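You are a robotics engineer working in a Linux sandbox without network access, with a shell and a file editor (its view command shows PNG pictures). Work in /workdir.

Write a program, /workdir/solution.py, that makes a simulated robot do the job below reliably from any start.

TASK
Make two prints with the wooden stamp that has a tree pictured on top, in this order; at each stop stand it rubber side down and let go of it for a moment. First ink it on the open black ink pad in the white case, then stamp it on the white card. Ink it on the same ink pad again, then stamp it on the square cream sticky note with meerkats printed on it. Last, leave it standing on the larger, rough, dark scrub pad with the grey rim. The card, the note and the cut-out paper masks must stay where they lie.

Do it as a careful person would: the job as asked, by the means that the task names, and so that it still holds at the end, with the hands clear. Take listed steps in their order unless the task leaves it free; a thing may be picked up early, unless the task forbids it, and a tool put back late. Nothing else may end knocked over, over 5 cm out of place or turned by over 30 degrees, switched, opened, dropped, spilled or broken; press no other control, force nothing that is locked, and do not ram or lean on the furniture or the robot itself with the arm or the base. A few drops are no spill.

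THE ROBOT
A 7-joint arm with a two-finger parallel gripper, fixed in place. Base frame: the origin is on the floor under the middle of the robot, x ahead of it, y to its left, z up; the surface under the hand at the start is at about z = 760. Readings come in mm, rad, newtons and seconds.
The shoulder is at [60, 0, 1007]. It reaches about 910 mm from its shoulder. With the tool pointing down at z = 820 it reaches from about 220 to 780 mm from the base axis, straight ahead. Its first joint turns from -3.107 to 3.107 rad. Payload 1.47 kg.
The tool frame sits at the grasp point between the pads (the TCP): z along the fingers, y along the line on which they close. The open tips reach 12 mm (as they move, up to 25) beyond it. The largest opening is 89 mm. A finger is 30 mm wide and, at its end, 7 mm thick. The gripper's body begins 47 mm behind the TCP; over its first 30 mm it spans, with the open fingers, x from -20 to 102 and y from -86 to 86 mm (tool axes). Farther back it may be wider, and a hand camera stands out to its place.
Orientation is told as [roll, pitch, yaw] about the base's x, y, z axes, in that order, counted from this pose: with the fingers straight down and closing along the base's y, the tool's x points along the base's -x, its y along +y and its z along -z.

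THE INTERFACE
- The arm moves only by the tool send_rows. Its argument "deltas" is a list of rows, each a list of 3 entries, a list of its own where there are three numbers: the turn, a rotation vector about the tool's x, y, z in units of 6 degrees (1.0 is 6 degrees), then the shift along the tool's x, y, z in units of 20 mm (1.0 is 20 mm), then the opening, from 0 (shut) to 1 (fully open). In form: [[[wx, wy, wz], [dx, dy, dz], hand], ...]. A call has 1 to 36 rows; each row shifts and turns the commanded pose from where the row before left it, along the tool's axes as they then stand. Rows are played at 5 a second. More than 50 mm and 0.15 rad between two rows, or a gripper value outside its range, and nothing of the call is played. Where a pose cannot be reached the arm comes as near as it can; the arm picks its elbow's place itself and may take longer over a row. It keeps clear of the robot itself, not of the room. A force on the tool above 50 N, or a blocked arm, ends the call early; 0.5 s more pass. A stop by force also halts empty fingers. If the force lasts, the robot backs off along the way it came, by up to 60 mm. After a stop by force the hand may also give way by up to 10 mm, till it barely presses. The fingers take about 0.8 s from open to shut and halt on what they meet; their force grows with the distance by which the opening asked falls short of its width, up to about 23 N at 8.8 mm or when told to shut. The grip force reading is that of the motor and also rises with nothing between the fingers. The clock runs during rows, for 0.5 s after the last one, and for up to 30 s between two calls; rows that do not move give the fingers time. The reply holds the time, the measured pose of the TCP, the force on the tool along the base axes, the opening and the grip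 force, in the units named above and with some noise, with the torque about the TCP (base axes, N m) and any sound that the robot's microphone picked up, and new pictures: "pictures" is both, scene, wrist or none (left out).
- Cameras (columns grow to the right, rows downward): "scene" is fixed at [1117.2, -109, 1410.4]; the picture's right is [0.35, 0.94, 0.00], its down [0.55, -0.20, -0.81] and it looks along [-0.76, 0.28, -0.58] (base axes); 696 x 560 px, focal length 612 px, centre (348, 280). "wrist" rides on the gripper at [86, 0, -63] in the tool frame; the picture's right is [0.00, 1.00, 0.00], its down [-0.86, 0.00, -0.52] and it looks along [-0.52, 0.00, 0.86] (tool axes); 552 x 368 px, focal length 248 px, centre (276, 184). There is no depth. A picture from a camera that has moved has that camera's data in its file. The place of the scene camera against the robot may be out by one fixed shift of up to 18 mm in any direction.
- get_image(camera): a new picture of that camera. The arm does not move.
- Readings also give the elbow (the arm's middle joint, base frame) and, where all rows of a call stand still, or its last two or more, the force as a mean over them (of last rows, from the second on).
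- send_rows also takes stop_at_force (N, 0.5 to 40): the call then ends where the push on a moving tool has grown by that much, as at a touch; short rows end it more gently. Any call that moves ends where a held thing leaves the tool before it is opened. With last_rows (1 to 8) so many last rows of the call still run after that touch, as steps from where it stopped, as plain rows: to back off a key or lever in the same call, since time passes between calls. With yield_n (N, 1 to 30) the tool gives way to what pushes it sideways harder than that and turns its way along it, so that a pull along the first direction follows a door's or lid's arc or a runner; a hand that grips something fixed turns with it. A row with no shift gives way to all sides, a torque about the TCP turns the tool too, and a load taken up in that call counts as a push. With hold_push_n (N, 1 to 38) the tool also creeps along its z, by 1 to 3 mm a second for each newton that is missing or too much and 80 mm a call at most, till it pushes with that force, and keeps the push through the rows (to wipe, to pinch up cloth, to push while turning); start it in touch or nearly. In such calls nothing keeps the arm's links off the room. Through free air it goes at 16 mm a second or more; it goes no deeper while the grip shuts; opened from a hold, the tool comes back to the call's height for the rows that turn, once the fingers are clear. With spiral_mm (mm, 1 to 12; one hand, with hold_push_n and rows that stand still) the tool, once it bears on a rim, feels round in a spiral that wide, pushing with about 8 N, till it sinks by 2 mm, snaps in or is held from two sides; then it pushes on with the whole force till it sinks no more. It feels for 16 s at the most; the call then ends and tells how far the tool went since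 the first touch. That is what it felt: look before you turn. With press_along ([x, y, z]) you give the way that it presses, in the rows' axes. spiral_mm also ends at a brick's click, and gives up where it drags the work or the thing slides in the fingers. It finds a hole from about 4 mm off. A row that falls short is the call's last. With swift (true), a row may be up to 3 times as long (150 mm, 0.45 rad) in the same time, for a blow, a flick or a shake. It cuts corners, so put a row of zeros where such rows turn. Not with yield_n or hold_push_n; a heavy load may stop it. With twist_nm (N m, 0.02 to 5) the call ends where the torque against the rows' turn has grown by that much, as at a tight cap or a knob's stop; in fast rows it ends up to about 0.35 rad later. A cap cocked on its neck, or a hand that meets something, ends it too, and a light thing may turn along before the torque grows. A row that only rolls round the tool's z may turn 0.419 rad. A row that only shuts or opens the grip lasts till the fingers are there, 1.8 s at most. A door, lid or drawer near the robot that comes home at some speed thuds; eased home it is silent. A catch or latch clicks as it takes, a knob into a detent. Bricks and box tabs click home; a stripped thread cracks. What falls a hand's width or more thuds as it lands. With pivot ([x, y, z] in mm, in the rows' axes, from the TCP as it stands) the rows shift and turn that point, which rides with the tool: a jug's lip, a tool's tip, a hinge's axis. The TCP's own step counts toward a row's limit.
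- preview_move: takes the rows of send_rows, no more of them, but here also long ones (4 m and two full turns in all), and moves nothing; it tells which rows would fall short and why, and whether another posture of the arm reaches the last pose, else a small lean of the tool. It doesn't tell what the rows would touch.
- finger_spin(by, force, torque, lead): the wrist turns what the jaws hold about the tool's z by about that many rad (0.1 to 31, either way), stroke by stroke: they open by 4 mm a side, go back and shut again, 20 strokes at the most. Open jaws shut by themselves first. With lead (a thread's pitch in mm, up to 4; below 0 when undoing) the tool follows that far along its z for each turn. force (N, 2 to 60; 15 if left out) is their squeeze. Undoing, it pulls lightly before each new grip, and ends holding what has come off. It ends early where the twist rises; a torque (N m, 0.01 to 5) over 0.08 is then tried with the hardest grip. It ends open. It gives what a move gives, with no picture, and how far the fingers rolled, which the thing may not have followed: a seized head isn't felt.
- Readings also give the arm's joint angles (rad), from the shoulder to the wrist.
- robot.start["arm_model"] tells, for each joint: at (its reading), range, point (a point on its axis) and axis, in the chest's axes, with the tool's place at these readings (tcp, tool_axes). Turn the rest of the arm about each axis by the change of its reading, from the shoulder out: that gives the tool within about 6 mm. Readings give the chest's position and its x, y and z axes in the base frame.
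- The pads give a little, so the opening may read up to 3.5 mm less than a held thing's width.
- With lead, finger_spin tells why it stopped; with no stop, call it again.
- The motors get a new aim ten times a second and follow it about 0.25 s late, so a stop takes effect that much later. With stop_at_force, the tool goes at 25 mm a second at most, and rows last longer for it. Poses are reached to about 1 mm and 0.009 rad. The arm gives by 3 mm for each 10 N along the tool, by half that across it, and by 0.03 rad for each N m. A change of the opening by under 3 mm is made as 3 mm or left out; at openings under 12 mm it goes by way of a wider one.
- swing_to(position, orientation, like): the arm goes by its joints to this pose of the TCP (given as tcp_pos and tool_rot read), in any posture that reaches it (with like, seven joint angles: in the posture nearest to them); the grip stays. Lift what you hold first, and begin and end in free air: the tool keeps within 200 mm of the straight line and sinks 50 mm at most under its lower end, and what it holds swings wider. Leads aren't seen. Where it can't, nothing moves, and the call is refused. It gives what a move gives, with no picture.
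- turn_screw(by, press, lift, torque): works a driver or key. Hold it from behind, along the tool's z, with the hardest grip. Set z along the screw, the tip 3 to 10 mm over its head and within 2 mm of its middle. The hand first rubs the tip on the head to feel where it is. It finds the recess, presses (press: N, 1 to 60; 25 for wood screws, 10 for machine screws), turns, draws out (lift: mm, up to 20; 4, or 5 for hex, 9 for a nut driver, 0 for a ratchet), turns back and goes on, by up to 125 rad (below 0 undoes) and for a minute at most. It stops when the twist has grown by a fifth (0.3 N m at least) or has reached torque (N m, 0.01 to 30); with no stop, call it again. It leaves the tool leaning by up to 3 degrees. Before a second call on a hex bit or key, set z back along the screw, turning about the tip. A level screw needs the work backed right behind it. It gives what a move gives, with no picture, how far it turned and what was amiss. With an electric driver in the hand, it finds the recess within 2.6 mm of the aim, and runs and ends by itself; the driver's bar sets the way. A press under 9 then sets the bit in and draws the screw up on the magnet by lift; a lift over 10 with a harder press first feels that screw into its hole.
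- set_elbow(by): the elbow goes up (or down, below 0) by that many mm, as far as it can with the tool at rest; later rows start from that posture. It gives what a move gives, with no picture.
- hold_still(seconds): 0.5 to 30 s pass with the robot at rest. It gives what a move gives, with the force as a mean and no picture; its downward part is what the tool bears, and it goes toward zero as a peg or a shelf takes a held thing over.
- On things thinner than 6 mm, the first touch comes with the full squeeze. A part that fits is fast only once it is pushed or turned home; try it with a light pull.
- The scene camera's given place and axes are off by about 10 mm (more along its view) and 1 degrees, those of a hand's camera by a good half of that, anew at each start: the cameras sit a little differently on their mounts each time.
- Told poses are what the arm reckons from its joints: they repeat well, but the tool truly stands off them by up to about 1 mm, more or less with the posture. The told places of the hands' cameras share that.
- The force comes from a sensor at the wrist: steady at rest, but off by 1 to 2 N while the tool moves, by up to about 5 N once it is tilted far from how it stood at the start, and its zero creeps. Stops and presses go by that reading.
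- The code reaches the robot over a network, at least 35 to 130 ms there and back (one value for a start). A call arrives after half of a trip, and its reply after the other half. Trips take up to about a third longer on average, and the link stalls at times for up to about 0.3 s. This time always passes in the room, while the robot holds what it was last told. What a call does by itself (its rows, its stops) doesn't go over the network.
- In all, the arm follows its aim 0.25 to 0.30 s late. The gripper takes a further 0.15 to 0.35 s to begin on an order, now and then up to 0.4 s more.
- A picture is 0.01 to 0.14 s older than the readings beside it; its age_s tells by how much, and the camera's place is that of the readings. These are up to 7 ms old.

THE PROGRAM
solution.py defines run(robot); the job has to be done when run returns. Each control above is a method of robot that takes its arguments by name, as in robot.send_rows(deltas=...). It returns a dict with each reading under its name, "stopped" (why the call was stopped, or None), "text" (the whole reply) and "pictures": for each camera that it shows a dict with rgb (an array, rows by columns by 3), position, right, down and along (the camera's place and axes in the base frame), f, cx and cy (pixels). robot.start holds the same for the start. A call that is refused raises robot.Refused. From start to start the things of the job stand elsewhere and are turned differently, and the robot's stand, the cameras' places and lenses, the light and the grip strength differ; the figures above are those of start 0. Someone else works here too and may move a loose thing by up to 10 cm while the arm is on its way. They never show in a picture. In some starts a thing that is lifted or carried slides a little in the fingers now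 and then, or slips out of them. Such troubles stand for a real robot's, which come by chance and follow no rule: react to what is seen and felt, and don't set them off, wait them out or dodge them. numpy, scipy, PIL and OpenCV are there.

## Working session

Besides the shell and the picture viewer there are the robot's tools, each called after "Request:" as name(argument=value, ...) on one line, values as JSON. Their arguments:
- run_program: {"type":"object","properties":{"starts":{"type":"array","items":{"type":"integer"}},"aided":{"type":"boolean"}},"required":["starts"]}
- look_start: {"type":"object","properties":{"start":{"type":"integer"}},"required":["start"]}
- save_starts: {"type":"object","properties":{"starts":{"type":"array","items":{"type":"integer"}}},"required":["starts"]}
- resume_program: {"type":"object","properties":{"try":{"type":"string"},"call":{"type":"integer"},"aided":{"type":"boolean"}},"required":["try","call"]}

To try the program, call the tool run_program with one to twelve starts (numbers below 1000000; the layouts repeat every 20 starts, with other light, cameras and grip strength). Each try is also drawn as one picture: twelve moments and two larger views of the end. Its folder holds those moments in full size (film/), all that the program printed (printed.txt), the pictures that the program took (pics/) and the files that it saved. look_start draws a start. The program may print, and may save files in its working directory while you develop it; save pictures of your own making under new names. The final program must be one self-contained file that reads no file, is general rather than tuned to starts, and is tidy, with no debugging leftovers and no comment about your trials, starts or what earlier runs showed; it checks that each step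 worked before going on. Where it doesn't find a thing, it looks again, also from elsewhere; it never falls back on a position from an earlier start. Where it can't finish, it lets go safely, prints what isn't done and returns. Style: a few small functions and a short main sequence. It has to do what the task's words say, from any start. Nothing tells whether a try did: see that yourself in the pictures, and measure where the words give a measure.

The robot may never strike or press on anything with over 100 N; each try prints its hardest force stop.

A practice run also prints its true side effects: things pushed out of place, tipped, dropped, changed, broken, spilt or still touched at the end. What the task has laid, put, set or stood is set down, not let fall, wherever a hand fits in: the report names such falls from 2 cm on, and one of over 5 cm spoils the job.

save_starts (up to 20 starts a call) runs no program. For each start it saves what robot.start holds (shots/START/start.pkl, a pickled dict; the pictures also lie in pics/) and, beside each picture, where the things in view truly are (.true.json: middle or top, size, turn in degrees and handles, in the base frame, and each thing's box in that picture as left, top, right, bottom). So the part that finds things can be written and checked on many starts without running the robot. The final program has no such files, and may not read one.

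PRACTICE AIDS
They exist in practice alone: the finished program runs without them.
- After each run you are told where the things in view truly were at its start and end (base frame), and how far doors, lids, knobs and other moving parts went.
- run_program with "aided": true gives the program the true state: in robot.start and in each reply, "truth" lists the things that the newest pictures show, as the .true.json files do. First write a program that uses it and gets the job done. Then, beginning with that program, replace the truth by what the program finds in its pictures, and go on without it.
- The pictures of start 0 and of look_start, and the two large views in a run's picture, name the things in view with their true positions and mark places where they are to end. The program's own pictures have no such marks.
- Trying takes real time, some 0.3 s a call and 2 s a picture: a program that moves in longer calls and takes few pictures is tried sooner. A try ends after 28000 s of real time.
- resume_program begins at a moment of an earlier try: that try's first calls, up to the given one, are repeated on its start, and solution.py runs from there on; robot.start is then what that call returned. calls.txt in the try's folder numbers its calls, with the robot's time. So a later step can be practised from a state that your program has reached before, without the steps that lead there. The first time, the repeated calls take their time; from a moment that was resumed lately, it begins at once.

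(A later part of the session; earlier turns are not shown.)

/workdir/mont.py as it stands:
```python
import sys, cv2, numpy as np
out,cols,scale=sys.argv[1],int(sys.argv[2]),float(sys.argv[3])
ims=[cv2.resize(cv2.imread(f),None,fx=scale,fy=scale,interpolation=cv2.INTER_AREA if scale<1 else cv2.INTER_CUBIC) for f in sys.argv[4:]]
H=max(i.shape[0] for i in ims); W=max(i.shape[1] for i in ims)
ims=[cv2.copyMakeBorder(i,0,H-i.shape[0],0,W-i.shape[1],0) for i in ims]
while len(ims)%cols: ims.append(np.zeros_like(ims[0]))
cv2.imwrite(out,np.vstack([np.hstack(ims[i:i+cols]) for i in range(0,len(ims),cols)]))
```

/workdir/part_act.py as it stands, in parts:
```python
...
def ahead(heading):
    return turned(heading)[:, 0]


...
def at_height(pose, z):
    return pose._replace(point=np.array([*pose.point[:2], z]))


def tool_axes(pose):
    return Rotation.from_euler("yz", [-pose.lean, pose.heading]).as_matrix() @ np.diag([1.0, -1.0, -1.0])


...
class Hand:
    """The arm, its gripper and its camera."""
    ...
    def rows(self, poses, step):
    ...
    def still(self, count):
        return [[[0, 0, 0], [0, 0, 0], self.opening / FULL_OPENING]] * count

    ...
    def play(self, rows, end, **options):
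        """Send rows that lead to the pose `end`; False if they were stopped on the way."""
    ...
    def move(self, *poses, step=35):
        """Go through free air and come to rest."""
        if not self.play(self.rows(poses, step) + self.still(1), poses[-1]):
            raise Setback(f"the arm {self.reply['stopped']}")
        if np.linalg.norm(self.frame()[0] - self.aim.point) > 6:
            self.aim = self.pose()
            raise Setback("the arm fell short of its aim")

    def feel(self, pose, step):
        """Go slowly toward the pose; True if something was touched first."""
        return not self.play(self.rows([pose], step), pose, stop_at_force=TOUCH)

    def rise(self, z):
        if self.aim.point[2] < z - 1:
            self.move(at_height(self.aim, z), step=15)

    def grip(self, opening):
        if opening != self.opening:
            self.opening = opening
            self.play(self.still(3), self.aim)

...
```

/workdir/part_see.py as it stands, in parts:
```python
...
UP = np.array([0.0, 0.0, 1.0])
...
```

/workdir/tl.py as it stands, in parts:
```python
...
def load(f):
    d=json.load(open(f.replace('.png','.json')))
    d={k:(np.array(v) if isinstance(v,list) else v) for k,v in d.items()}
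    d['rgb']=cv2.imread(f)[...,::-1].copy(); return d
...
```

Request:
run_program(starts=[0,5], aided=true)

```text
start 0: the program ran to its end; ended at 248 s after 188 calls; force stops 0; side effects: card was pushed out of place; mask was pushed out of place; picture: runs/004_start0/film.png
truly, at the start (base frame, mm): wooden tree stamp middle [372.0, -71.0, 772.0], turned -95.0 degrees; black ink pad middle [693.0, 288.0, 777.0], turned -84.0 degrees; white stamped card middle [559.0, 505.0, 763.0], its own corners [[508.0, 569.0, 763.0], [508.0, 442.0, 763.0], [610.0, 442.0, 763.0], [610.0, 569.0, 763.0]], 100% lying open; stamped sticky note middle [538.0, 357.0, 765.0], its own corners [[500.0, 395.0, 763.0], [501.0, 319.0, 763.0], [576.0, 319.0, 768.0], [575.0, 395.0, 768.0]], 100% lying open; stamp scrub pad middle [279.0, 553.0, 767.0], turned -94.0 degrees; cream card middle [515.0, -10.0, 760.0], its own corners [[475.0, 40.0, 760.0], [481.0, -64.0, 760.0], [555.0, -61.0, 760.0], [549.0, 44.0, 760.0]], 100% lying open; curled spare mask middle [510.0, 255.0, 764.0], its own corners [[495.0, 289.0, 763.0], [496.0, 221.0, 763.0], [534.0, 243.0, 767.0], [537.0, 254.0, 767.0]], 100% lying open; curled spare mask middle [581.0, 281.0, 764.0], its own corners [[574.0, 318.0, 764.0], [558.0, 253.0, 764.0], [603.0, 264.0, 766.0], [608.0, 274.0, 766.0]], 100% lying open; lid of the red ink pad middle [647.0, 0.0, 777.0], turned to -0.0 degrees (shut 0.0, open 170.0); red ink pad middle [650.0, 0.0, 767.0], turned -90.0 degrees; blue card middle [510.0, -150.0, 760.0], its own corners [[477.0, -95.0, 760.0], [469.0, -200.0, 760.0], [543.0, -205.0, 760.0], [551.0, -100.0, 760.0]], 100% lying open; ink pad lid middle [693.0, 288.0, 767.0], turned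 -84.0 degrees; lid of the blue ink pad middle [647.0, -150.0, 777.0], turned to -0.0 degrees (shut 0.0, open 170.0); blue ink pad middle [650.0, -150.0, 767.0], turned -90.0 degrees; grid paper pad middle [617.0, 429.0, 761.0], turned -90.0 degrees; flat meerkat mask middle [524.0, 469.0, 764.0], its own corners [[510.0, 503.0, 764.0], [510.0, 435.0, 763.0], [549.0, 457.0, 764.0], [551.0, 468.0, 764.0]], 100% lying open
truly, at the end (base frame, mm): wooden tree stamp middle [281.0, 556.0, 787.0], turned -4.0 degrees; black ink pad middle [694.0, 290.0, 777.0], turned -84.0 degrees; white stamped card middle [630.0, 508.0, 763.0], its own corners [[575.0, 567.0, 763.0], [584.0, 441.0, 763.0], [686.0, 448.0, 763.0], [676.0, 575.0, 763.0]], 100% lying open; stamped sticky note middle [538.0, 357.0, 763.0], its own corners [[500.0, 395.0, 763.0], [501.0, 319.0, 763.0], [576.0, 319.0, 763.0], [576.0, 395.0, 763.0]], 100% lying open; stamp scrub pad middle [279.0, 553.0, 767.0], turned -94.0 degrees; flat meerkat mask middle [578.0, 459.0, 764.0], its own corners [[566.0, 485.0, 771.0], [560.0, 427.0, 763.0], [602.0, 445.0, 764.0], [605.0, 456.0, 764.0]], 100% lying open; grid paper pad middle [617.0, 429.0, 761.0], turned -90.0 degrees; curled spare mask middle [510.0, 255.0, 764.0], its own corners [[495.0, 289.0, 763.0], [496.0, 221.0, 763.0], [534.0, 243.0, 767.0], [537.0, 254.0, 767.0]], 100% lying open; curled spare mask middle [581.0, 281.0, 764.0], its own corners [[574.0, 318.0, 764.0], [559.0, 253.0, 764.0], [603.0, 264.0, 766.0], [608.0, 274.0, 766.0]], 100% lying open
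truly, parts that move: lid of the red ink pad turns from 0 (shut) to 170 (open) degrees: -0 at the start, -0 to -0 on the way, -0 at the end; lid of the blue ink pad turns from 0 (shut) to 170 (open) degrees: -0 at the start, -0 to -0 on the way, -0 at the end; lid of the green ink pad turns from 0 (shut) to 170 (open) degrees: -0 at the start, -0 to -0 on the way, -0 at the end
white card the stamp is not seen standing on the white card
scrub pad the arm stopped in row 5: the held thing left the tool; the commanded pose is now the measured one
done

start 5: the program ran to its end; ended at 347 s after 214 calls; force stops 0; side effects: none; picture: runs/004_start5/film.png
truly, at the start (base frame, mm): wooden tree stamp middle [340.0, -138.0, 772.0], turned 145.0 degrees; black ink pad middle [743.0, 188.0, 777.0], turned -84.0 degrees; white stamped card middle [609.0, 406.0, 763.0], its own corners [[558.0, 469.0, 763.0], [558.0, 342.0, 763.0], [660.0, 342.0, 763.0], [660.0, 469.0, 763.0]], 100% lying open; stamped sticky note middle [588.0, 257.0, 765.0], its own corners [[550.0, 295.0, 763.0], [550.0, 219.0, 763.0], [626.0, 220.0, 768.0], [625.0, 296.0, 768.0]], 100% lying open; stamp scrub pad middle [438.0, 334.0, 767.0], turned 85.0 degrees; curled spare mask middle [560.0, 155.0, 764.0], its own corners [[545.0, 189.0, 763.0], [546.0, 121.0, 763.0], [584.0, 143.0, 767.0], [587.0, 154.0, 767.0]], 100% lying open; flat meerkat mask middle [574.0, 369.0, 764.0], its own corners [[559.0, 403.0, 764.0], [559.0, 335.0, 763.0], [598.0, 357.0, 764.0], [601.0, 368.0, 764.0]], 100% lying open; curled spare mask middle [631.0, 181.0, 764.0], its own corners [[624.0, 218.0, 764.0], [608.0, 153.0, 764.0], [653.0, 164.0, 766.0], [658.0, 174.0, 766.0]], 100%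 lying open
truly, at the end (base frame, mm): wooden tree stamp middle [610.0, 471.0, 775.0], turned -178.0 degrees; black ink pad middle [743.0, 189.0, 777.0], turned -84.0 degrees; white stamped card middle [609.0, 393.0, 763.0], its own corners [[559.0, 457.0, 763.0], [558.0, 330.0, 763.0], [660.0, 329.0, 763.0], [661.0, 456.0, 763.0]], 100% lying open; stamped sticky note middle [588.0, 257.0, 765.0], its own corners [[550.0, 295.0, 763.0], [551.0, 219.0, 763.0], [626.0, 220.0, 768.0], [625.0, 296.0, 768.0]], 100% lying open; stamp scrub pad middle [438.0, 334.0, 767.0], turned 85.0 degrees; lid of the green ink pad middle [697.0, -400.0, 777.0], turned to -0.0 degrees (shut 0.0, open 170.0); pink card middle [565.0, -395.0, 760.0], its own corners [[526.0, -344.0, 760.0], [530.0, -449.0, 760.0], [604.0, -446.0, 760.0], [600.0, -341.0, 760.0]], 100% lying open; green ink pad middle [700.0, -400.0, 767.0], turned -90.0 degrees; green ink dauber middle [860.0, -450.0, 785.0], turned -90.0 degrees; lid of the blue ink pad middle [697.0, -250.0, 777.0], turned to -0.0 degrees (shut 0.0, open 170.0); blue card middle [560.0, -250.0, 760.0], its own corners [[527.0, -195.0, 760.0], [519.0, -300.0, 760.0], [593.0, -305.0, 760.0], [601.0, -200.0, 760.0]], 100% lying open; blue ink pad middle [700.0, -250.0, 767.0], turned -90.0 degrees; yellow ink dauber middle [880.0, -390.0, 785.0], turned -90.0 degrees; wooden thank-you stamp middle [875.0, -304.0, 772.0], turned -93.0 degrees; wooden heart stamp middle [875.0, -226.0, 772.0], turned -82.0 degrees; marker pen middle [960.0, -370.0, 769.0], turned -85.0 degrees
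truly, parts that move: lid of the red ink pad turns from 0 (shut) to 170 (open) degrees: -0 at the start, -0 to -0 on the way, -0 at the end; lid of the blue ink pad turns from 0 (shut) to 170 (open) degrees: -0 at the start, -0 to -0 on the way, -0 at the end; lid of the green ink pad turns from 0 (shut) to 170 (open) degrees: -0 at the start, -0 to -0 on the way, -0 at the end
white card the stamp is not seen standing on the white card
white card the stamp is not seen standing on the white card
white card the white card is not to be seen
white card the arm fell short of its aim
white card the arm fell short of its aim
```

```bash
cd /workdir; cat > trk.py <<'EOF'
import sys,pickle,numpy as np
np.set_printoptions(precision=1,suppress=True,linewidth=200)
L=pickle.load(open(sys.argv[1]+'/log.pkl','rb')); last={}
for e in L:
    if e[0] in('start','call'):
        for t in e[-1].get('truth',[]):
            if t['name'] in('curled spare mask',): continue
            c=np.array(t['centre'])
            if t['name'] in last and np.abs(c-last[t['name']]).max()>1.5 and (t['name']!='wooden tree stamp' or len(sys.argv)>2): print(e[1],t['name'],last[t['name']],'->',c,t.get('tilt',''))
            last[t['name']]=c
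EOF
python3 trk.py runs/004_start0; python3 rd.py cf runs/004_start0 | sed -n 8,100p | cut -c1-150
```

```text
47 white stamped card [559. 505. 763.] -> [575. 505. 763.] 
47 flat meerkat mask [524. 469. 764.] -> [540. 469. 764.] 
48 white stamped card [575. 505. 763.] -> [608. 506. 763.] 
48 flat meerkat mask [540. 469. 764.] -> [568. 474. 782.] 
48 meerkat stamp [692. 544. 783.] -> [695. 545. 783.] 0
48 large acrylic block [698. 539. 771.] -> [701. 540. 771.] 0
49 white stamped card [608. 506. 763.] -> [629. 506. 763.] 
49 flat meerkat mask [568. 474. 782.] -> [580. 472. 785.] 
49 meerkat stamp [695. 545. 783.] -> [714. 547. 783.] 0
49 large acrylic block [701. 540. 771.] -> [721. 542. 771.] 0
72 flat meerkat mask [581. 472. 785.] -> [581. 470. 786.] 
73 flat meerkat mask [581. 470. 786.] -> [578. 458. 764.] 
78 white stamped card [630. 506. 763.] -> [629. 509. 763.] 
132 stamped sticky note [538. 357. 765.] -> [538. 357. 763.] 
3 send_ 2 t 8.6 [657.9 248.9 935.8] F [-0.4 -0.5  0.1] w 88.8  
  4 detect ink pad 0.98 at [697. 290. 786.] err [4.2 1.6 0. ] 0.0 0
5 send_ 18 t 12.9 [325.5 -90.  934.6] F [-0.2 -0.2 -0.1] w 88.8  
  6 fit_stamp tree stamp 0.98 at [373. -70. 782.] err [ 1.4  0.6 -3. ] 0.4 0
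  grip [369.4 -70.1 790.1] [355.4  15. ]
9 send_ 3 t 15.0 [325.8 -89.9 934.6] F [ 0.  -0.3  0. ] w 58.0  
10 send_ 5 t 16.6 [369.2 -69.9 825.7] F [-0.6 -0.3  0.1] w 58.0  
  11 fit_stamp tree stamp 0.98 at [372. -71. 784.] err [ 0.5  0.3 -1.3] 0.5 0
12 send_ 2 t 17.9 [368.3 -70.9 817.9] F [-0.2 -0.5  0.4] w 58.0  
13 send_ 4 t 19.5 [368.4 -70.6 791.9] F [-0.4 -0.5 -0.3] w 58.0  
14 send_ 3 t 21.8 [368.4 -70.7 792.1] F [-0.5 -0.5 -0.1] w 40.5  
15 send_ 4 t 23.2 [368.5 -70.1 835.2] F [-0.5 -0.5 -0.1] w 40.5  
17 send_ 23 t 28.4 [638.3 283.9 834.1] F [-0.6 -0.4  0. ] w 40.5  
  18 fit_stamp tree stamp 0.97 at [644. 284. 819.] err [ 0.5  1.2 -0.4] 0.2 2
  18 detect ink pad 0.98 at [701. 290. 786.] err [8.2 1.9 0. ] -1.0 0
19 send_ 6 t 30.5 [692.  289.1 834.5] F [-0.4 -0.3 -0.2] w 40.5  
20 send_ 6 t 32.1 [692.5 289.5 827. ] F [-0.5 -0.3  1. ] w 40.5 stopped in row 5: the force on the tool changed by as much as was asked; the commanded
21 send_ 6 t 33.9 [692.4 289.6 826.8] F [-0.8 -0.4  3.3] w 40.5  
22 send_ 3 t 35.1 [692.  289.1 827. ] F [-0.4 -0.3  1.1] w 40.5  
23 send_ 3 t 36.9 [692.1 289.1 827. ] F [-0.6 -0.3 -0.2] w 58.4  
24 send_ 5 t 38.5 [692.  289.1 826.9] F [-0.6 -0.3  0. ] w 58.4  
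25 send_ 4 t 39.9 [691.8 289.2 863. ] F [ 0.1 -0.5  0. ] w 58.4  
26 send_ 3 t 41.7 [691.8 289.2 863. ] F [ 0.2 -0.5 -0.1] w 88.3  
27 send_ 2 t 42.6 [692.  289.8 870.3] F [-0.1 -0.4 -0.3] w 88.3  
28 send_ 4 t 44.0 [669.4 277.3 936.3] F [-0.4 -0.4 -0.1] w 88.3  
  29 fit_stamp tree stamp 0.98 at [696. 289. 809.] err [ 0.1  0.2 -2.3] 0.2 0
  29 detect ink pad 0.98 at [697. 290. 786.] err [4.2 1.6 0. ] 0.0 0
   stands_on np.True_
30 send_ 8 t 46.5 [522.3 456.6 912.7] F [-0.3 -0.4  0.2] w 88.3  
  31 detect white card 0.82 at [559. 508. 763.] err [0.3 3.4 0. ] 0.0 
32 send_ 8 t 49.0 [669.1 276.7 961.4] F [-0.5 -0.5 -0.4] w 88.3  
  33 fit_stamp tree stamp 0.98 at [696. 290. 808.] err [ 0.2  0.8 -3. ] 0.3 0
  grip [692.2 289.3 816.1] [366.3  15. ]
36 send_ 3 t 51.2 [668.8 277.  961.2] F [-0.4 -0.4 -0.3] w 58.4  
37 send_ 5 t 52.8 [691.5 289.5 851.9] F [-0.5 -0.3  0. ] w 58.4  
  38 fit_stamp tree stamp 0.98 at [696. 290. 810.] err [-0.   0.7 -1.1] 0.3 0
39 send_ 2 t 54.0 [691.3 289.  844.4] F [-0.2 -0.6 -0.3] w 58.4  
40 send_ 4 t 55.7 [691.3 289.  817.9] F [-0.2 -0.2  0. ] w 58.4  
41 send_ 3 t 57.7 [691.2 289.  818.1] F [-0.3 -0.3  0.1] w 40.5  
42 send_ 3 t 58.9 [691.6 289.3 835.3] F [ 0.  -0.6 -0.1] w 40.5  
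44 send_ 19 t 63.3 [557.1 449.8 834.6] F [ 0.  -0.3 -0.5] w 40.5  
  45 fit_stamp tree stamp 0.93 at [557. 454. 827.] err [-0.5 -0.1 -1.1] 0.2 0
  45 detect white card 0.95 at [557. 515. 763.] err [-1.6 10.4  0. ] 0.0 
46 send_ 8 t 65.9 [558.4 504.6 803.7] F [ 0.2 -0.3  0. ] w 40.5  
47 send_ 6 t 67.6 [558.6 505.3 795.4] F [-0.9 -0.3  1.4] w 40.5 stopped in row 6: the force on the tool changed by as much as was asked; the commanded
48 send_ 6 t 69.4 [558.3 505.4 795.2] F [-2.2  0.   3.5] w 40.5  
49 send_ 3 t 70.6 [558.8 504.3 794.7] F [-1.4  0.3  1. ] w 40.5  
50 send_ 3 t 72.4 [558.9 504.3 794.7] F [-0.5  0.2  0.2] w 58.4  
51 send_ 5 t 74.0 [558.9 504.3 794.7] F [-0.5  0.1  0.2] w 58.4  
52 send_ 4 t 75.4 [558.8 504.7 831.6] F [-0.2  0.  -0.1] w 58.4  
53 send_ 3 t 77.2 [558.8 504.7 831.6] F [-0.3 -0.1  0. ] w 88.3  
54 send_ 4 t 78.6 [558.5 505.7 870. ] F [-0.2 -0.3  0.3] w 88.3  
55 send_ 8 t 80.8 [538.9 486.7 913.3] F [ 0.1  0.1 -0.1] w 88.3  
  56 fit_stamp tree stamp 0.98 at [560. 508. 786.] err [ 0.2  0.5 -2.5] 0.1 0
  56 detect white card 0.81 at [628. 508. 763.] err [-1.4  2.4  0. ] 0.0 
   stands_on np.False_
57 send_ 3 t 82.9 [538.9 486.7 913.2] F [0.  0.1 0. ] w 58.4  
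58 send_ 3 t 84.7 [538.8 486.8 913.2] F [0.1 0.1 0. ] w 88.3  
59 send_ 2 t 85.7 [538.9 486.7 913.2] F [0.1 0.1 0. ] w 88.3  
  60 detect white card 0.75 at [633. 509. 763.] err [3.6 2.8 0. ] 0.0 
61 send_ 4 t 87.2 [609.6 488.3 912.1] F [-0.3 -0.3 -0.2] w 88.3  
  62 detect white card 0.69 at [628. 509. 763.] err [-0.6  2.9  0. ] 0.0 
63 send_ 4 t 88.7 [538.4 487.4 937.6] F [-0.2 -0.4  0. ] w 88.3  
  64 fit_stamp tree stamp 0.98 at [560. 508. 785.] err [-0.   0.5 -3.4] 0.3 0
  grip [559.8 504.4 792.7] [88.3 15. ]
67 send_ 3 t 90.7 [538.5 487.3 937.6] F [-0.3 -0.2 -0.4] w 58.4  
68 send_ 8 t 92.9 [560.4 504.2 828.5] F [ 0.2 -0.4  0.5] w 58.4  
  69 detect tree stamp 0.75 at [560. 507. 785.] err [-0.4 -0.7 -3.4] -4.0 0
  69 fit_stamp tree stamp 0.95 at [559. 509. 787.] err [-0.8  0.5 -1.1] 0.3 0
70 send_ 2 t 94.3 [559.1 503.7 820.5] F [-0.2 -0.7  0.1] w 58.4  
71 send_ 4 t 95.9 [559.8 503.9 794.2] F [0.  0.  0.1] w 58.4  
72 send_ 3 t 98.1 [559.8 503.9 794.5] F [0.  0.1 0.2] w 40.5  
73 send_ 4 t 99.5 [559.  504.2 834.3] F [-0.3 -0.2 -0.2] w 40.5  
75 send_ 19 t 103.9 [569.9 505.3 835. ] F [-0.1 -0.5 -0.6] w 40.5  
  76 fit_stamp tree stamp 0.97 at [575. 506. 827.] err [-1.4  0.5 -1.6] 0.7 1
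  76 detect white card 0.75 at [626. 507. 763.] err [-4.4  0.8  0. ] 0.0 
77 send_ 8 t 106.4 [624.2 508.4 804.6] F [-0.5 -0.3 -0.3] w 40.5  
78 send_ 6 t 108.0 [624.6 508.3 795.2] F [ 0.  -0.6  0.4] w 40.5 stopped in row 5: the force on the tool changed by as much as was asked; the commande
79 send_ 6 t 109.8 [624.6 508.3 794.8] F [-0.4 -1.1  2.6] w 40.5  
80 send_ 3 t 111.0 [624.5 508.2 795. ] F [ 0.2 -0.6  1.2] w 40.5  
81 send_ 3 t 112.6 [624.4 508.2 794.8] F [ 0.  -0.2  0. ] w 58.4  
82 send_ 5 t 114.2 [624.4 508.2 794.8] F [-0.1 -0.4  0. ] w 58.4  
83 send_ 4 t 115.5 [624.2 508.1 831.6] F [-0.2 -0.3 -0.5] w 58.4  
84 send_ 3 t 117.3 [624.2 508.1 830.8] F [-0.1 -0.4 -0.4] w 88.3  
85 send_ 4 t 118.7 [624.2 508.5 869.9] F [ 0.  -0.1 -0.4] w 88.3  
86 send_ 7 t 120.7 [605.1 489.5 913.5] F [-0.2 -0.6 -0.2] w 88.3  
  87 fit_stamp tree stamp 0.98 at [630. 508. 786.] err [-0.1  1.  -2.7] 0.4 0
  87 detect white card 0.74 at [628. 510. 763.] err [-1.7  1.9  0. ] 0.0 
   stands_on np.True_
88 send_ 8 t 123.3 [669.3 277.1 937.4] F [ 0.3 -0.5 -0.4] w 88.3  
  89 detect ink pad 0.98 at [697. 291. 786.] err [4.1 2.5 0. ] 0.0 0
90 send_ 8 t 125.6 [605.  489.3 937.4] F [-0.3 -0.6 -0.1] w 88.3  
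  91 fit_stamp tree stamp 0.98 at [630. 508. 786.] err [ 0.2  1.3 -2.9] 0.4 0
```

```bash
cd /workdir; python3 trk.py runs/004_start5; python3 rd.py cf runs/004_start5 | awk '/camera_shift/ || ($1>=44 && $1<=85)' | cut -c1-120 | head -60; python3 rd.py cf runs/004_start0 | awk '($1>=128 && $1<=137)' | cut -c1-120
```

```text
58 white stamped card [609. 406. 763.] -> [609. 412. 763.] 
58 flat meerkat mask [574. 369. 764.] -> [574. 375. 764.] 
59 white stamped card [609. 412. 763.] -> [609. 442. 763.] 
59 flat meerkat mask [574. 375. 764.] -> [572. 404. 764.] 
60 white stamped card [609. 442. 763.] -> [607. 468. 763.] 
60 flat meerkat mask [572. 404. 764.] -> [571. 428. 764.] 
61 white stamped card [607. 468. 763.] -> [608. 472. 763.] 
61 flat meerkat mask [571. 428. 764.] -> [571. 433. 764.] 
99 white stamped card [607. 472. 763.] -> [608. 461. 763.] 
99 flat meerkat mask [571. 433. 764.] -> [571. 422. 764.] 
100 white stamped card [608. 461. 763.] -> [609. 415. 763.] 
100 flat meerkat mask [571. 422. 764.] -> [572. 376. 764.] 
101 white stamped card [609. 415. 763.] -> [609. 393. 763.] 
101 flat meerkat mask [572. 376. 764.] -> [572. 354. 764.] 
   camera_shift (array([ -1.8,   1.2, -16.5]), np.float32(0.4990843))
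  44 fit_stamp tree stamp 0.97 at [749. 191. 808.] err [ 1.4  0.5 -3.5] 0.5 0
47 send_ 3 t 68.8 [719.3 181.5 961.1] F [-0.2  0.8  0. ] w 58.5  
48 send_ 5 t 70.4 [744.6 190.4 851. ] F [ 0.2 -0.1  0.3] w 58.5  
  49 fit_stamp tree stamp 0.98 at [749. 190. 809.] err [ 0.6  0.4 -2.3] 0.7 0
50 send_ 2 t 71.7 [744.  190.1 842.5] F [0.  0.2 0.5] w 58.5  
51 send_ 4 t 73.4 [744.2 189.6 816. ] F [0.2 0.1 0.3] w 58.5  
52 send_ 3 t 75.2 [744.2 189.5 816.6] F [-0.2 -0.1  0.2] w 35.5  
53 send_ 3 t 76.4 [744.1 189.9 835.6] F [ 0.1  0.  -0.2] w 35.5  
55 send_ 14 t 79.9 [549.1 408.3 835.3] F [ 0.3  0.  -0.5] w 35.5  
  56 fit_stamp tree stamp 0.96 at [553. 409. 828.] err [ 0.5  0.8 -2.2] 0.1 0
  56 detect white card 0.82 at [609. 407. 763.] err [-0.2  1.3  0. ] 0.0 
57 send_ 8 t 82.4 [604.4 407.8 805. ] F [ 0.3  0.1 -0.1] w 35.5  
58 send_ 6 t 84.2 [604.4 407.6 794.2] F [0.2 0.3 0.6] w 35.5 stopped in row 6: the force on the tool changed by as much 
59 send_ 6 t 86.0 [604.7 407.4 794.1] F [ 0.2 -0.9  3.1] w 35.5  
60 send_ 3 t 87.2 [604.  406.9 794.1] F [ 0.  -0.2  0.8] w 35.5  
61 send_ 3 t 89.0 [604.1 407.  794.1] F [0.  0.2 0. ] w 58.5  
62 send_ 5 t 90.6 [604.1 407.  794.1] F [-0.1  0.3 -0.1] w 58.5  
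63 send_ 4 t 92.0 [604.3 407.4 830.1] F [ 0.6  0.1 -0.1] w 58.5  
64 send_ 3 t 93.8 [604.2 407.4 830.1] F [ 0.5  0.4 -0.1] w 88.4  
65 send_ 4 t 95.3 [603.8 407.  870.2] F [0.  0.1 0.3] w 88.4  
66 send_ 7 t 97.3 [584.1 390.4 912.8] F [0.5 0.6 0. ] w 88.4  
  67 fit_stamp tree stamp 0.97 at [609. 407. 785.] err [ 0.6  0.2 -4.4] 0.3 2
  67 detect white card 0.74 at [607. 483. 763.] err [-1.2 11.3  0. ] 0.0 
68 send_ 3 t 99.2 [584.2 390.4 912.7] F [ 0.6  0.4 -0.1] w 58.5  
69 send_ 3 t 101.0 [584.2 390.4 912.7] F [ 0.6  0.3 -0.3] w 88.4  
70 send_ 2 t 102.0 [584.2 390.4 912.7] F [ 0.7  0.3 -0.2] w 88.4  
  71 detect white card 0.59 at [596. 497. 763.] err [-12.2  25.3   0. ] 0.0 
  72 detect white card 0.59 at [ 476. -659.  763.] err [ -132.  -1130.6     0. ] 0.0 
73 send_ 6 t 105.0 [ 574.2  307.  1029.4] F [0.3 0.2 0.3] w 88.4  
  74 detect white card 0.76 at [596. 493. 763.] err [-12.3  21.1   0. ] 0.0 
75 send_ 7 t 107.3 [573.5 472.6 912.7] F [ 0.4  0.5 -0.2] w 88.4  
  76 detect white card 0.76 at [610. 484. 763.] err [ 1.7 12.1  0. ] 0.0 
77 send_ 4 t 108.8 [584.7 389.7 938. ] F [0.  0.2 0. ] w 88.4  
  78 fit_stamp tree stamp 0.97 at [609. 407. 784.] err [ 0.5  0.3 -5.2] 0.4 2
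81 send_ 3 t 111.0 [584.6 390.2 937.8] F [-0.1  0.  -0.1] w 58.5  
82 send_ 7 t 113.0 [604.4 407.2 827.4] F [ 0.4  0.2 -0.1] w 58.5  
  83 fit_stamp tree stamp 0.98 at [609. 407. 786.] err [ 0.7 -0.3 -2.8] 0.3 2
84 send_ 2 t 114.3 [603.9 406.3 819.5] F [ 0.2 -0.2 -0.1] w 58.5  
85 send_ 4 t 116.0 [604.3 406.6 793.9] F [0.4 0.6 0.1] w 58.5  
129 send_ 11 t 172.5 [480.1 358.  835.1] F [-0.5 -0.8 -0.7] w 40.5  
  130 fit_stamp tree stamp 0.97 at [484. 357. 828.] err [-0.   0.4 -0.3] -0.1 0
  130 detect sticky note 0.93 at [539. 357. 764.] err [1. 0. 1.] 0.0 
131 send_ 7 t 174.8 [535.5 359.1 805.3] F [-0.1 -0.7 -0.6] w 40.5  
132 send_ 6 t 176.5 [535.9 358.8 795.5] F [-0.3 -1.5  0.6] w 40.5 stopped in row 5: the force on the tool changed by as 
133 send_ 6 t 178.3 [536.7 357.1 795.1] F [ 0.2 -3.7  3.7] w 40.5  
134 send_ 3 t 179.5 [535.6 358.9 795.1] F [-0.6 -1.5  1.1] w 40.5  
135 send_ 3 t 181.0 [535.7 358.9 795.1] F [-0.3 -0.5 -0.1] w 58.4  
136 send_ 5 t 182.6 [535.7 358.9 795.1] F [-0.3 -0.4  0.1] w 58.4  
137 send_ 4 t 184.0 [535.5 359.2 831.2] F [-0.3 -0.4 -0.2] w 58.4  
```

```bash
cd /workdir; cat part_see.py part_act.py > solution.py; cat >> solution.py <<'EOF'
def run(robot):
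    h=Hand(robot); h.opening=0
    def show(t):
        r=h.reply; T={x['name']:x for x in r.get('truth',[])}
        c=T.get('white stamped card',{}).get('centre'); s=T.get('wooden tree stamp',{})
        print(t,r['time'],r['tcp_pos'][2],r.get('mean force'),c,s.get('centre'),s.get('tilt'),(r['stopped'] or '')[:10])
    robot.get_image(camera='wrist')
    def down(d,n=3):
        p=at_height(h.aim,h.aim.point[2]-d); h.play(h.rows([p],1)+h.still(n),p)
    down(6); show('a')
    for i in range(14):
        down(0.35); show(round(h.aim.point[2],2))
EOF
```

```text
(no output)
```

Request:
resume_program(try="runs/004_start0", call=46, aided=true)

```text
start 0: the program ran to its end; ended at 88 s after 16 calls; force stops 0; side effects: card was pushed out of place; mask was pushed out of place; tree stamp is still touched; picture: runs/005_start0/film.png
truly, at the start (base frame, mm): wooden tree stamp middle [372.0, -71.0, 772.0], turned -95.0 degrees; black ink pad middle [693.0, 288.0, 777.0], turned -84.0 degrees; white stamped card middle [559.0, 505.0, 763.0], its own corners [[508.0, 569.0, 763.0], [508.0, 442.0, 763.0], [610.0, 442.0, 763.0], [610.0, 569.0, 763.0]], 100% lying open; stamped sticky note middle [538.0, 357.0, 765.0], its own corners [[500.0, 395.0, 763.0], [501.0, 319.0, 763.0], [576.0, 319.0, 768.0], [575.0, 395.0, 768.0]], 100% lying open; stamp scrub pad middle [279.0, 553.0, 767.0], turned -94.0 degrees; cream card middle [515.0, -10.0, 760.0], its own corners [[475.0, 40.0, 760.0], [481.0, -64.0, 760.0], [555.0, -61.0, 760.0], [549.0, 44.0, 760.0]], 100% lying open; curled spare mask middle [510.0, 255.0, 764.0], its own corners [[495.0, 289.0, 763.0], [496.0, 221.0, 763.0], [534.0, 243.0, 767.0], [537.0, 254.0, 767.0]],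 100% lying open; curled spare mask middle [581.0, 281.0, 764.0], its own corners [[574.0, 318.0, 764.0], [558.0, 253.0, 764.0], [603.0, 264.0, 766.0], [608.0, 274.0, 766.0]], 100% lying open; lid of the red ink pad middle [647.0, 0.0, 777.0], turned to -0.0 degrees (shut 0.0, open 170.0); red ink pad middle [650.0, 0.0, 767.0], turned -90.0 degrees; blue card middle [510.0, -150.0, 760.0], its own corners [[477.0, -95.0, 760.0], [469.0, -200.0, 760.0], [543.0, -205.0, 760.0], [551.0, -100.0, 760.0]], 100% lying open; ink pad lid middle [693.0, 288.0, 767.0], turned -84.0 degrees; lid of the blue ink pad middle [647.0, -150.0, 777.0], turned to -0.0 degrees (shut 0.0, open 170.0); blue ink pad middle [650.0, -150.0, 767.0], turned -90.0 degrees; grid paper pad middle [617.0, 429.0, 761.0], turned -90.0 degrees; flat meerkat mask middle [524.0, 469.0, 764.0], its own corners [[510.0, 503.0, 764.0], [510.0, 435.0, 763.0], [549.0, 457.0, 764.0], [551.0, 468.0, 764.0]], 100% lying open
truly, at the end (base frame, mm): wooden tree stamp middle [560.0, 508.0, 775.0], turned -2.0 degrees; black ink pad middle [693.0, 288.0, 777.0], turned -84.0 degrees; white stamped card middle [629.0, 506.0, 763.0], its own corners [[573.0, 565.0, 763.0], [584.0, 438.0, 763.0], [685.0, 447.0, 763.0], [675.0, 573.0, 763.0]], 100% lying open; stamped sticky note middle [538.0, 357.0, 765.0], its own corners [[500.0, 395.0, 763.0], [501.0, 319.0, 763.0], [576.0, 319.0, 768.0], [575.0, 395.0, 768.0]], 100% lying open; stamp scrub pad middle [279.0, 553.0, 767.0], turned -94.0 degrees; flat meerkat mask middle [583.0, 470.0, 782.0], its own corners [[568.0, 492.0, 768.0], [571.0, 446.0, 807.0], [608.0, 461.0, 787.0], [610.0, 469.0, 779.0]], 88% lying open; grid paper pad middle [617.0, 429.0, 761.0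], turned -90.0 degrees; meerkat stamp middle [714.0, 548.0, 783.0], turned -86.0 degrees; large acrylic block middle [721.0, 543.0, 771.0], turned -85.0 degrees; curled spare mask middle [581.0, 281.0, 764.0], its own corners [[574.0, 318.0, 764.0], [559.0, 253.0, 764.0], [603.0, 264.0, 766.0], [608.0, 274.0, 766.0]], 100% lying open; ink pad lid middle [693.0, 288.0, 767.0], turned -84.0 degrees; curled spare mask middle [510.0, 255.0, 764.0], its own corners [[495.0, 289.0, 763.0], [496.0, 221.0, 763.0], [534.0, 243.0, 767.0], [537.0, 254.0, 767.0]], 100% lying open; grass cling stamp middle [876.0, 390.0, 762.0], turned -84.0 degrees; star cling stamp middle [876.0, 315.0, 762.0], turned -100.0 degrees
truly, parts that move: lid of the red ink pad turns from 0 (shut) to 170 (open) degrees: -0 at the start, -0 to -0 on the way, -0 at the end; lid of the blue ink pad turns from 0 (shut) to 170 (open) degrees: -0 at the start, -0 to -0 on the way, -0 at the end; lid of the green ink pad turns from 0 (shut) to 170 (open) degrees: -0 at the start, -0 to -0 on the way, -0 at the end
a 68.5 798.5 [0.09, -0.34, -0.17] [559.0, 505.0, 763.0] [560.0, 508.0, 779.0] 0 
797.15 69.9 798.6 [0.11, -0.36, -0.16] [559.0, 505.0, 763.0] [560.0, 508.0, 779.0] 0 
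796.8 71.3 797.4 [0.06, -0.18, -0.16] [559.0, 505.0, 763.0] [560.0, 508.0, 778.0] 0 
796.45 72.7 797.4 [0.06, -0.17, -0.16] [559.0, 505.0, 763.0] [560.0, 508.0, 778.0] 0 
796.1 74.0 797.4 [0.09, -0.17, -0.18] [559.0, 505.0, 763.0] [560.0, 508.0, 778.0] 0 
795.75 75.4 796.4 [-0.06, -0.15, -0.13] [559.0, 505.0, 763.0] [560.0, 508.0, 777.0] 0 
795.4 76.8 796.4 [-0.05, -0.13, -0.09] [559.0, 505.0, 763.0] [560.0, 508.0, 777.0] 0 
795.05 78.2 796.4 [-0.05, -0.13, -0.06] [559.0, 505.0, 763.0] [560.0, 508.0, 777.0] 0 
794.7 79.6 796.4 [-0.05, -0.12, -0.08] [559.0, 505.0, 763.0] [560.0, 508.0, 777.0] 0 
794.35 81.0 795.5 [-0.11, -0.05, 0.17] [559.0, 505.0, 763.0] [560.0, 508.0, 776.0] 0 
794.0 82.4 795.5 [-0.11, -0.01, 0.13] [559.0, 505.0, 763.0] [560.0, 508.0, 776.0] 0 
793.65 83.8 795.5 [-0.1, -0.02, 0.11] [559.0, 505.0, 763.0] [560.0, 508.0, 776.0] 0 
793.3 85.2 795.4 [-0.5, -0.02, 1.78] [572.0, 505.0, 763.0] [560.0, 508.0, 776.0] 0 
792.95 86.5 795.4 [-0.67, -0.02, 2.45] [600.0, 503.0, 763.0] [560.0, 508.0, 776.0] 0 
792.6 87.9 795.0 [-0.94, -0.14, 2.37] [629.0, 506.0, 763.0] [560.0, 508.0, 775.0] 0
```

```bash
cd /workdir; ls runs/004_start0/pics/*wrist.png | wc -l; python3 mont.py v/a.png 4 0.8 $(ls runs/004_start0/pics/*wrist.png | sed -n '6p;7p;8p;11p;12p;19p;25p;26p;29p;30p;31p;32p')
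```

```text
37
```

View /workdir/v/a.png

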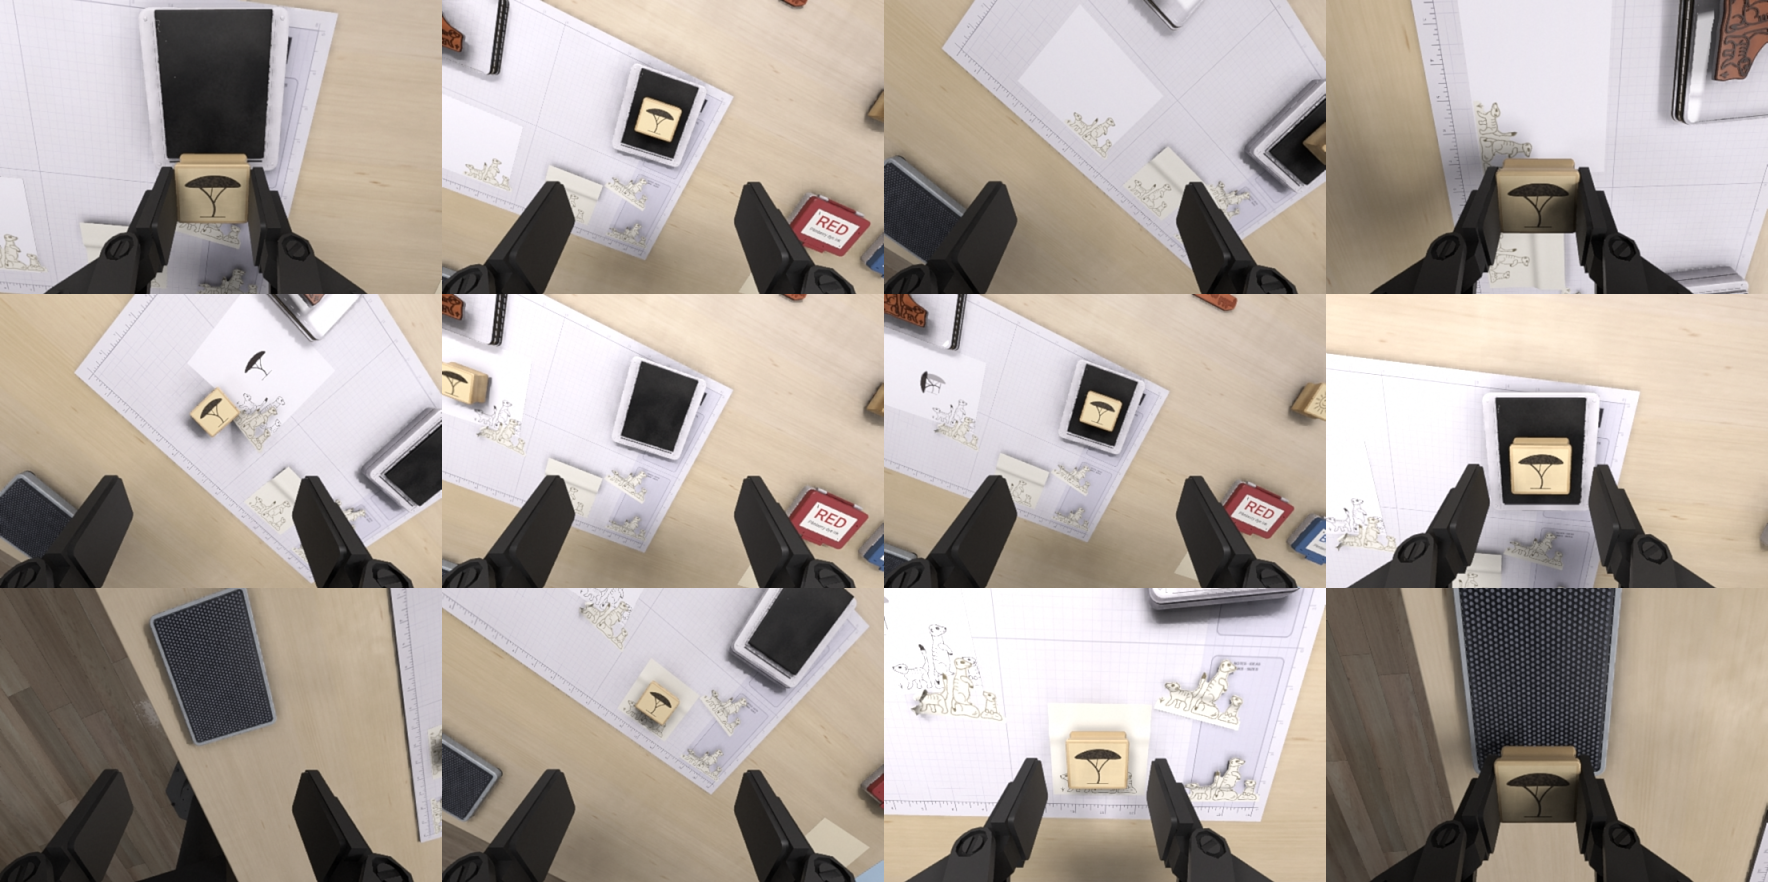

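```bash
cd /workdir; cat part_see.py part_act.py > solution.py; cat >> solution.py <<'EOF'
def run(robot):
    h=Hand(robot); h.opening=0
    def show(t):
        r=h.reply; T={x['name']:x for x in r.get('truth',[])}
        c=T.get('white stamped card',{}).get('own_corners'); s=T.get('wooden tree stamp',{})
        print(t,r['time'],r['tcp_pos'][2],r.get('mean force'),c and c[0],T.get('flat meerkat mask',{}).get('centre'),s.get('centre'),s.get('tilt'),(r['stopped'] or '')[:10])
    for i in range(4): robot.get_image(camera='wrist')
    def down(d,n=3):
        p=at_height(h.aim,h.aim.point[2]-d); h.play(h.rows([p],3)+h.still(n),p)
    down(7); show('a')
    h.grip(58); show('open')
    h.play(h.still(5),h.aim); show('wait')
    robot.get_image(camera='wrist')
    down(1.5); show('down')
    h.grip(0); show('shut')
    h.play(h.still(10),h.aim); show('wait')
    h.rise(840); show('up')
    h.move(h.aim._replace(point=h.aim.point-55*ahead(h.aim.heading)))
    for i in range(3): robot.get_image(camera='wrist')
    show('end')
EOF
```

```text
(no output)
```

Request:
resume_program(try="runs/004_start0", call=46, aided=true)

```text
start 0: the program ran to its end; ended at 80 s after 16 calls; force stops 0; side effects: tree stamp is still touched; picture: runs/006_start0/film.png
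truly, at the start (base frame, mm): wooden tree stamp middle [372.0, -71.0, 772.0], turned -95.0 degrees; black ink pad middle [693.0, 288.0, 777.0], turned -84.0 degrees; white stamped card middle [559.0, 505.0, 763.0], its own corners [[508.0, 569.0, 763.0], [508.0, 442.0, 763.0], [610.0, 442.0, 763.0], [610.0, 569.0, 763.0]], 100% lying open; stamped sticky note middle [538.0, 357.0, 765.0], its own corners [[500.0, 395.0, 763.0], [501.0, 319.0, 763.0], [576.0, 319.0, 768.0], [575.0, 395.0, 768.0]], 100% lying open; stamp scrub pad middle [279.0, 553.0, 767.0], turned -94.0 degrees; cream card middle [515.0, -10.0, 760.0], its own corners [[475.0, 40.0, 760.0], [481.0, -64.0, 760.0], [555.0, -61.0, 760.0], [549.0, 44.0, 760.0]], 100% lying open; curled spare mask middle [510.0, 255.0, 764.0], its own corners [[495.0, 289.0, 763.0], [496.0, 221.0, 763.0], [534.0, 243.0, 767.0], [537.0, 254.0, 767.0]], 100% lying open; curled spare mask middle [581.0, 281.0, 764.0], its own corners [[574.0, 318.0, 764.0], [558.0, 253.0, 764.0], [603.0, 264.0, 766.0], [608.0, 274.0, 766.0]], 100% lying open; lid of the red ink pad middle [647.0, 0.0, 777.0], turned to -0.0 degrees (shut 0.0, open 170.0); red ink pad middle [650.0, 0.0, 767.0], turned -90.0 degrees; blue card middle [510.0, -150.0, 760.0], its own corners [[477.0, -95.0, 760.0], [469.0, -200.0, 760.0], [543.0, -205.0, 760.0], [551.0, -100.0, 760.0]], 100% lying open; ink pad lid middle [693.0, 288.0, 767.0], turned -84.0 degrees; lid of the blue ink pad middle [647.0, -150.0, 777.0], turned to -0.0 degrees (shut 0.0, open 170.0); blue ink pad middle [650.0, -150.0, 767.0], turned -90.0 degrees; grid paper pad middle [617.0, 429.0, 761.0], turned -90.0 degrees; flat meerkat mask middle [524.0, 469.0, 764.0], its own corners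 [[510.0, 503.0, 764.0], [510.0, 435.0, 763.0], [549.0, 457.0, 764.0], [551.0, 468.0, 764.0]], 100% lying open
truly, at the end (base frame, mm): wooden tree stamp middle [557.0, 453.0, 821.0], turned -2.0 degrees; black ink pad middle [693.0, 288.0, 777.0], turned -84.0 degrees; white stamped card middle [559.0, 505.0, 763.0], its own corners [[508.0, 569.0, 763.0], [508.0, 442.0, 763.0], [610.0, 442.0, 763.0], [610.0, 569.0, 763.0]], 100% lying open; stamped sticky note middle [538.0, 357.0, 765.0], its own corners [[500.0, 395.0, 763.0], [501.0, 319.0, 763.0], [576.0, 319.0, 768.0], [575.0, 395.0, 768.0]], 100% lying open; stamp scrub pad middle [279.0, 553.0, 767.0], turned -94.0 degrees; flat meerkat mask middle [524.0, 469.0, 764.0], its own corners [[509.0, 503.0, 764.0], [509.0, 435.0, 763.0], [548.0, 457.0, 764.0], [551.0, 468.0, 764.0]], 100% lying open; grid paper pad middle [617.0, 429.0, 761.0], turned -90.0 degrees; meerkat stamp middle [692.0, 544.0, 783.0], turned -87.0 degrees; large acrylic block middle [698.0, 539.0, 771.0], turned -86.0 degrees; curled spare mask middle [581.0, 281.0, 764.0], its own corners [[574.0, 318.0, 764.0], [559.0, 253.0, 764.0], [603.0, 264.0, 766.0], [608.0, 274.0, 766.0]], 100% lying open; curled spare mask middle [510.0, 255.0, 764.0], its own corners [[495.0, 289.0, 763.0], [496.0, 221.0, 763.0], [534.0, 243.0, 767.0], [537.0, 254.0, 767.0]], 100% lying open; ink pad lid middle [693.0, 288.0, 767.0], turned -84.0 degrees; grass cling stamp middle [876.0, 390.0, 762.0], turned -84.0 degrees; star cling stamp middle [876.0, 315.0, 762.0], turned -100.0 degrees
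truly, parts that move: lid of the red ink pad turns from 0 (shut) to 170 (open) degrees: -0 at the start, -0 to -0 on the way, -0 at the end; lid of the blue ink pad turns from 0 (shut) to 170 (open) degrees: -0 at the start, -0 to -0 on the way, -0 at the end
a 67.9 797.4 [0.13, -0.48, 0.0] [508.0, 569.0, 763.0] [524.0, 469.0, 764.0] [560.0, 508.0, 778.0] 0 
open 69.7 797.5 [0.15, -0.53, 0.21] [508.0, 569.0, 763.0] [524.0, 469.0, 764.0] [560.0, 508.0, 776.0] 0 
wait 71.3 797.5 [0.15, -0.51, 0.26] [508.0, 569.0, 763.0] [524.0, 469.0, 764.0] [560.0, 508.0, 776.0] 0 
down 72.7 795.5 [0.16, -0.39, 0.23] [508.0, 569.0, 763.0] [524.0, 469.0, 764.0] [560.0, 508.0, 776.0] 0 
shut 74.5 795.6 [0.27, -0.39, 0.35] [508.0, 569.0, 763.0] [524.0, 469.0, 764.0] [560.0, 508.0, 776.0] 0 
wait 77.1 795.6 [0.29, -0.4, 0.44] [508.0, 569.0, 763.0] [524.0, 469.0, 764.0] [560.0, 508.0, 776.0] 0 
up 78.7 840.8 None [508.0, 569.0, 763.0] [524.0, 469.0, 764.0] [560.0, 508.0, 821.0] 0 
end 79.9 840.8 None [508.0, 569.0, 763.0] [524.0, 469.0, 764.0] [558.0, 453.0, 821.0] 0
```

```bash
cd /workdir; python3 mont.py v/a.png 4 0.7 $(ls runs/006_start0/pics/*wrist.png | tail -8); python3 -c "
import cv2,glob
for f in sorted(glob.glob('runs/006_start0/pics/*wrist.png')): i=cv2.imread(f); print(f[-13:],i.mean().round(1),i[60:100,330:350].mean((0,1)).round(1))"
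```

```text
058_wrist.png 150.3 [211.4 203.8 208.2]
059_wrist.png 165.6 [232.4 224.1 228.9]
060_wrist.png 169.8 [238.1 229.6 234.5]
061_wrist.png 173.6 [243.3 234.7 239.7]
066_wrist.png 168.4 [236.4 228.  232.8]
073_wrist.png 168.2 [242.  234.2 238.4]
074_wrist.png 173.8 [249.8 241.7 246. ]
075_wrist.png 163.6 [235.4 227.8 231.9]
```

View /workdir/v/a.png

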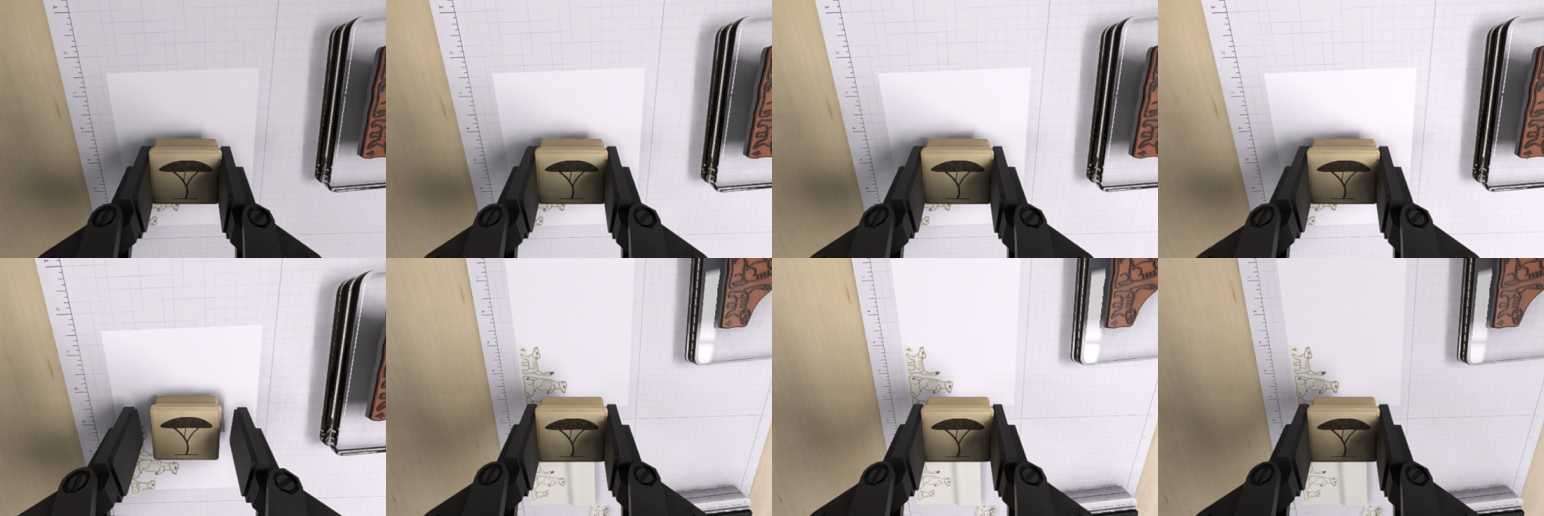

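```bash
cd /workdir; cat > exp_head.py <<'EOF'
class X:
    def __init__(s,robot):
        s.r=robot; s.h=Hand(robot); s.h.opening=0; s.T={}
        s.h.reply=dict(s.h.reply); s.upd(robot.get_image(camera='wrist'))
    def upd(s,r):
        for x in r.get('truth',[]): s.T[x['name']]=x
    def show(s,t):
        r=s.h.reply; s.upd(r); T=s.T
        c=T.get('white stamped card',{}).get('own_corners'); st=T.get('wooden tree stamp',{})
        i=lambda v: v and [int(a) for a in v]
        print(t,r['time'],r['tcp_pos'][2],r.get('mean force',r['ft_force']),'card',c and i(c[0][:2]),'mask',i(T.get('flat meerkat mask',{}).get('centre')),'st',i(st.get('centre')),st.get('tilt'),(r['stopped'] or '')[:10])
    def down(s,d,n=3,step=3):
        h=s.h; p=at_height(h.aim,h.aim.point[2]-d); h.play(h.rows([p],step)+h.still(n),p)
    def shift(s,d):
        s.h.move(s.h.aim._replace(point=s.h.aim.point+np.array(d,float)))
EOF
cat part_see.py part_act.py exp_head.py > solution.py; cat >> solution.py <<'EOF'
def run(robot):
    x=X(robot); h=x.h
    x.down(7); h.grip(58); x.show('open'); home=h.aim
    h.rise(840); h.grip(0); x.show('shut')
    c=np.array(x.T['wooden tree stamp']['centre']); top=c+12.5*UP
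    edge=tool_axes(h.aim)@[-15,0,25]
    h.move(h.aim._replace(point=top-edge+8*UP)); x.show('over')
    robot.get_image(camera='wrist')
    print(h.feel(h.aim._replace(point=top-edge-8*UP),2)); x.show('touch')
    for i in range(5): x.down(1); x.show('press')
    h.rise(845); h.grip(58); x.show('up')
    h.move(at_height(home,795.5),step=10); h.grip(0); h.rise(840); x.shift(-55*ahead(h.aim.heading)); x.show('end')
    robot.get_image(camera='wrist')
EOF
```

```text
(no output)
```

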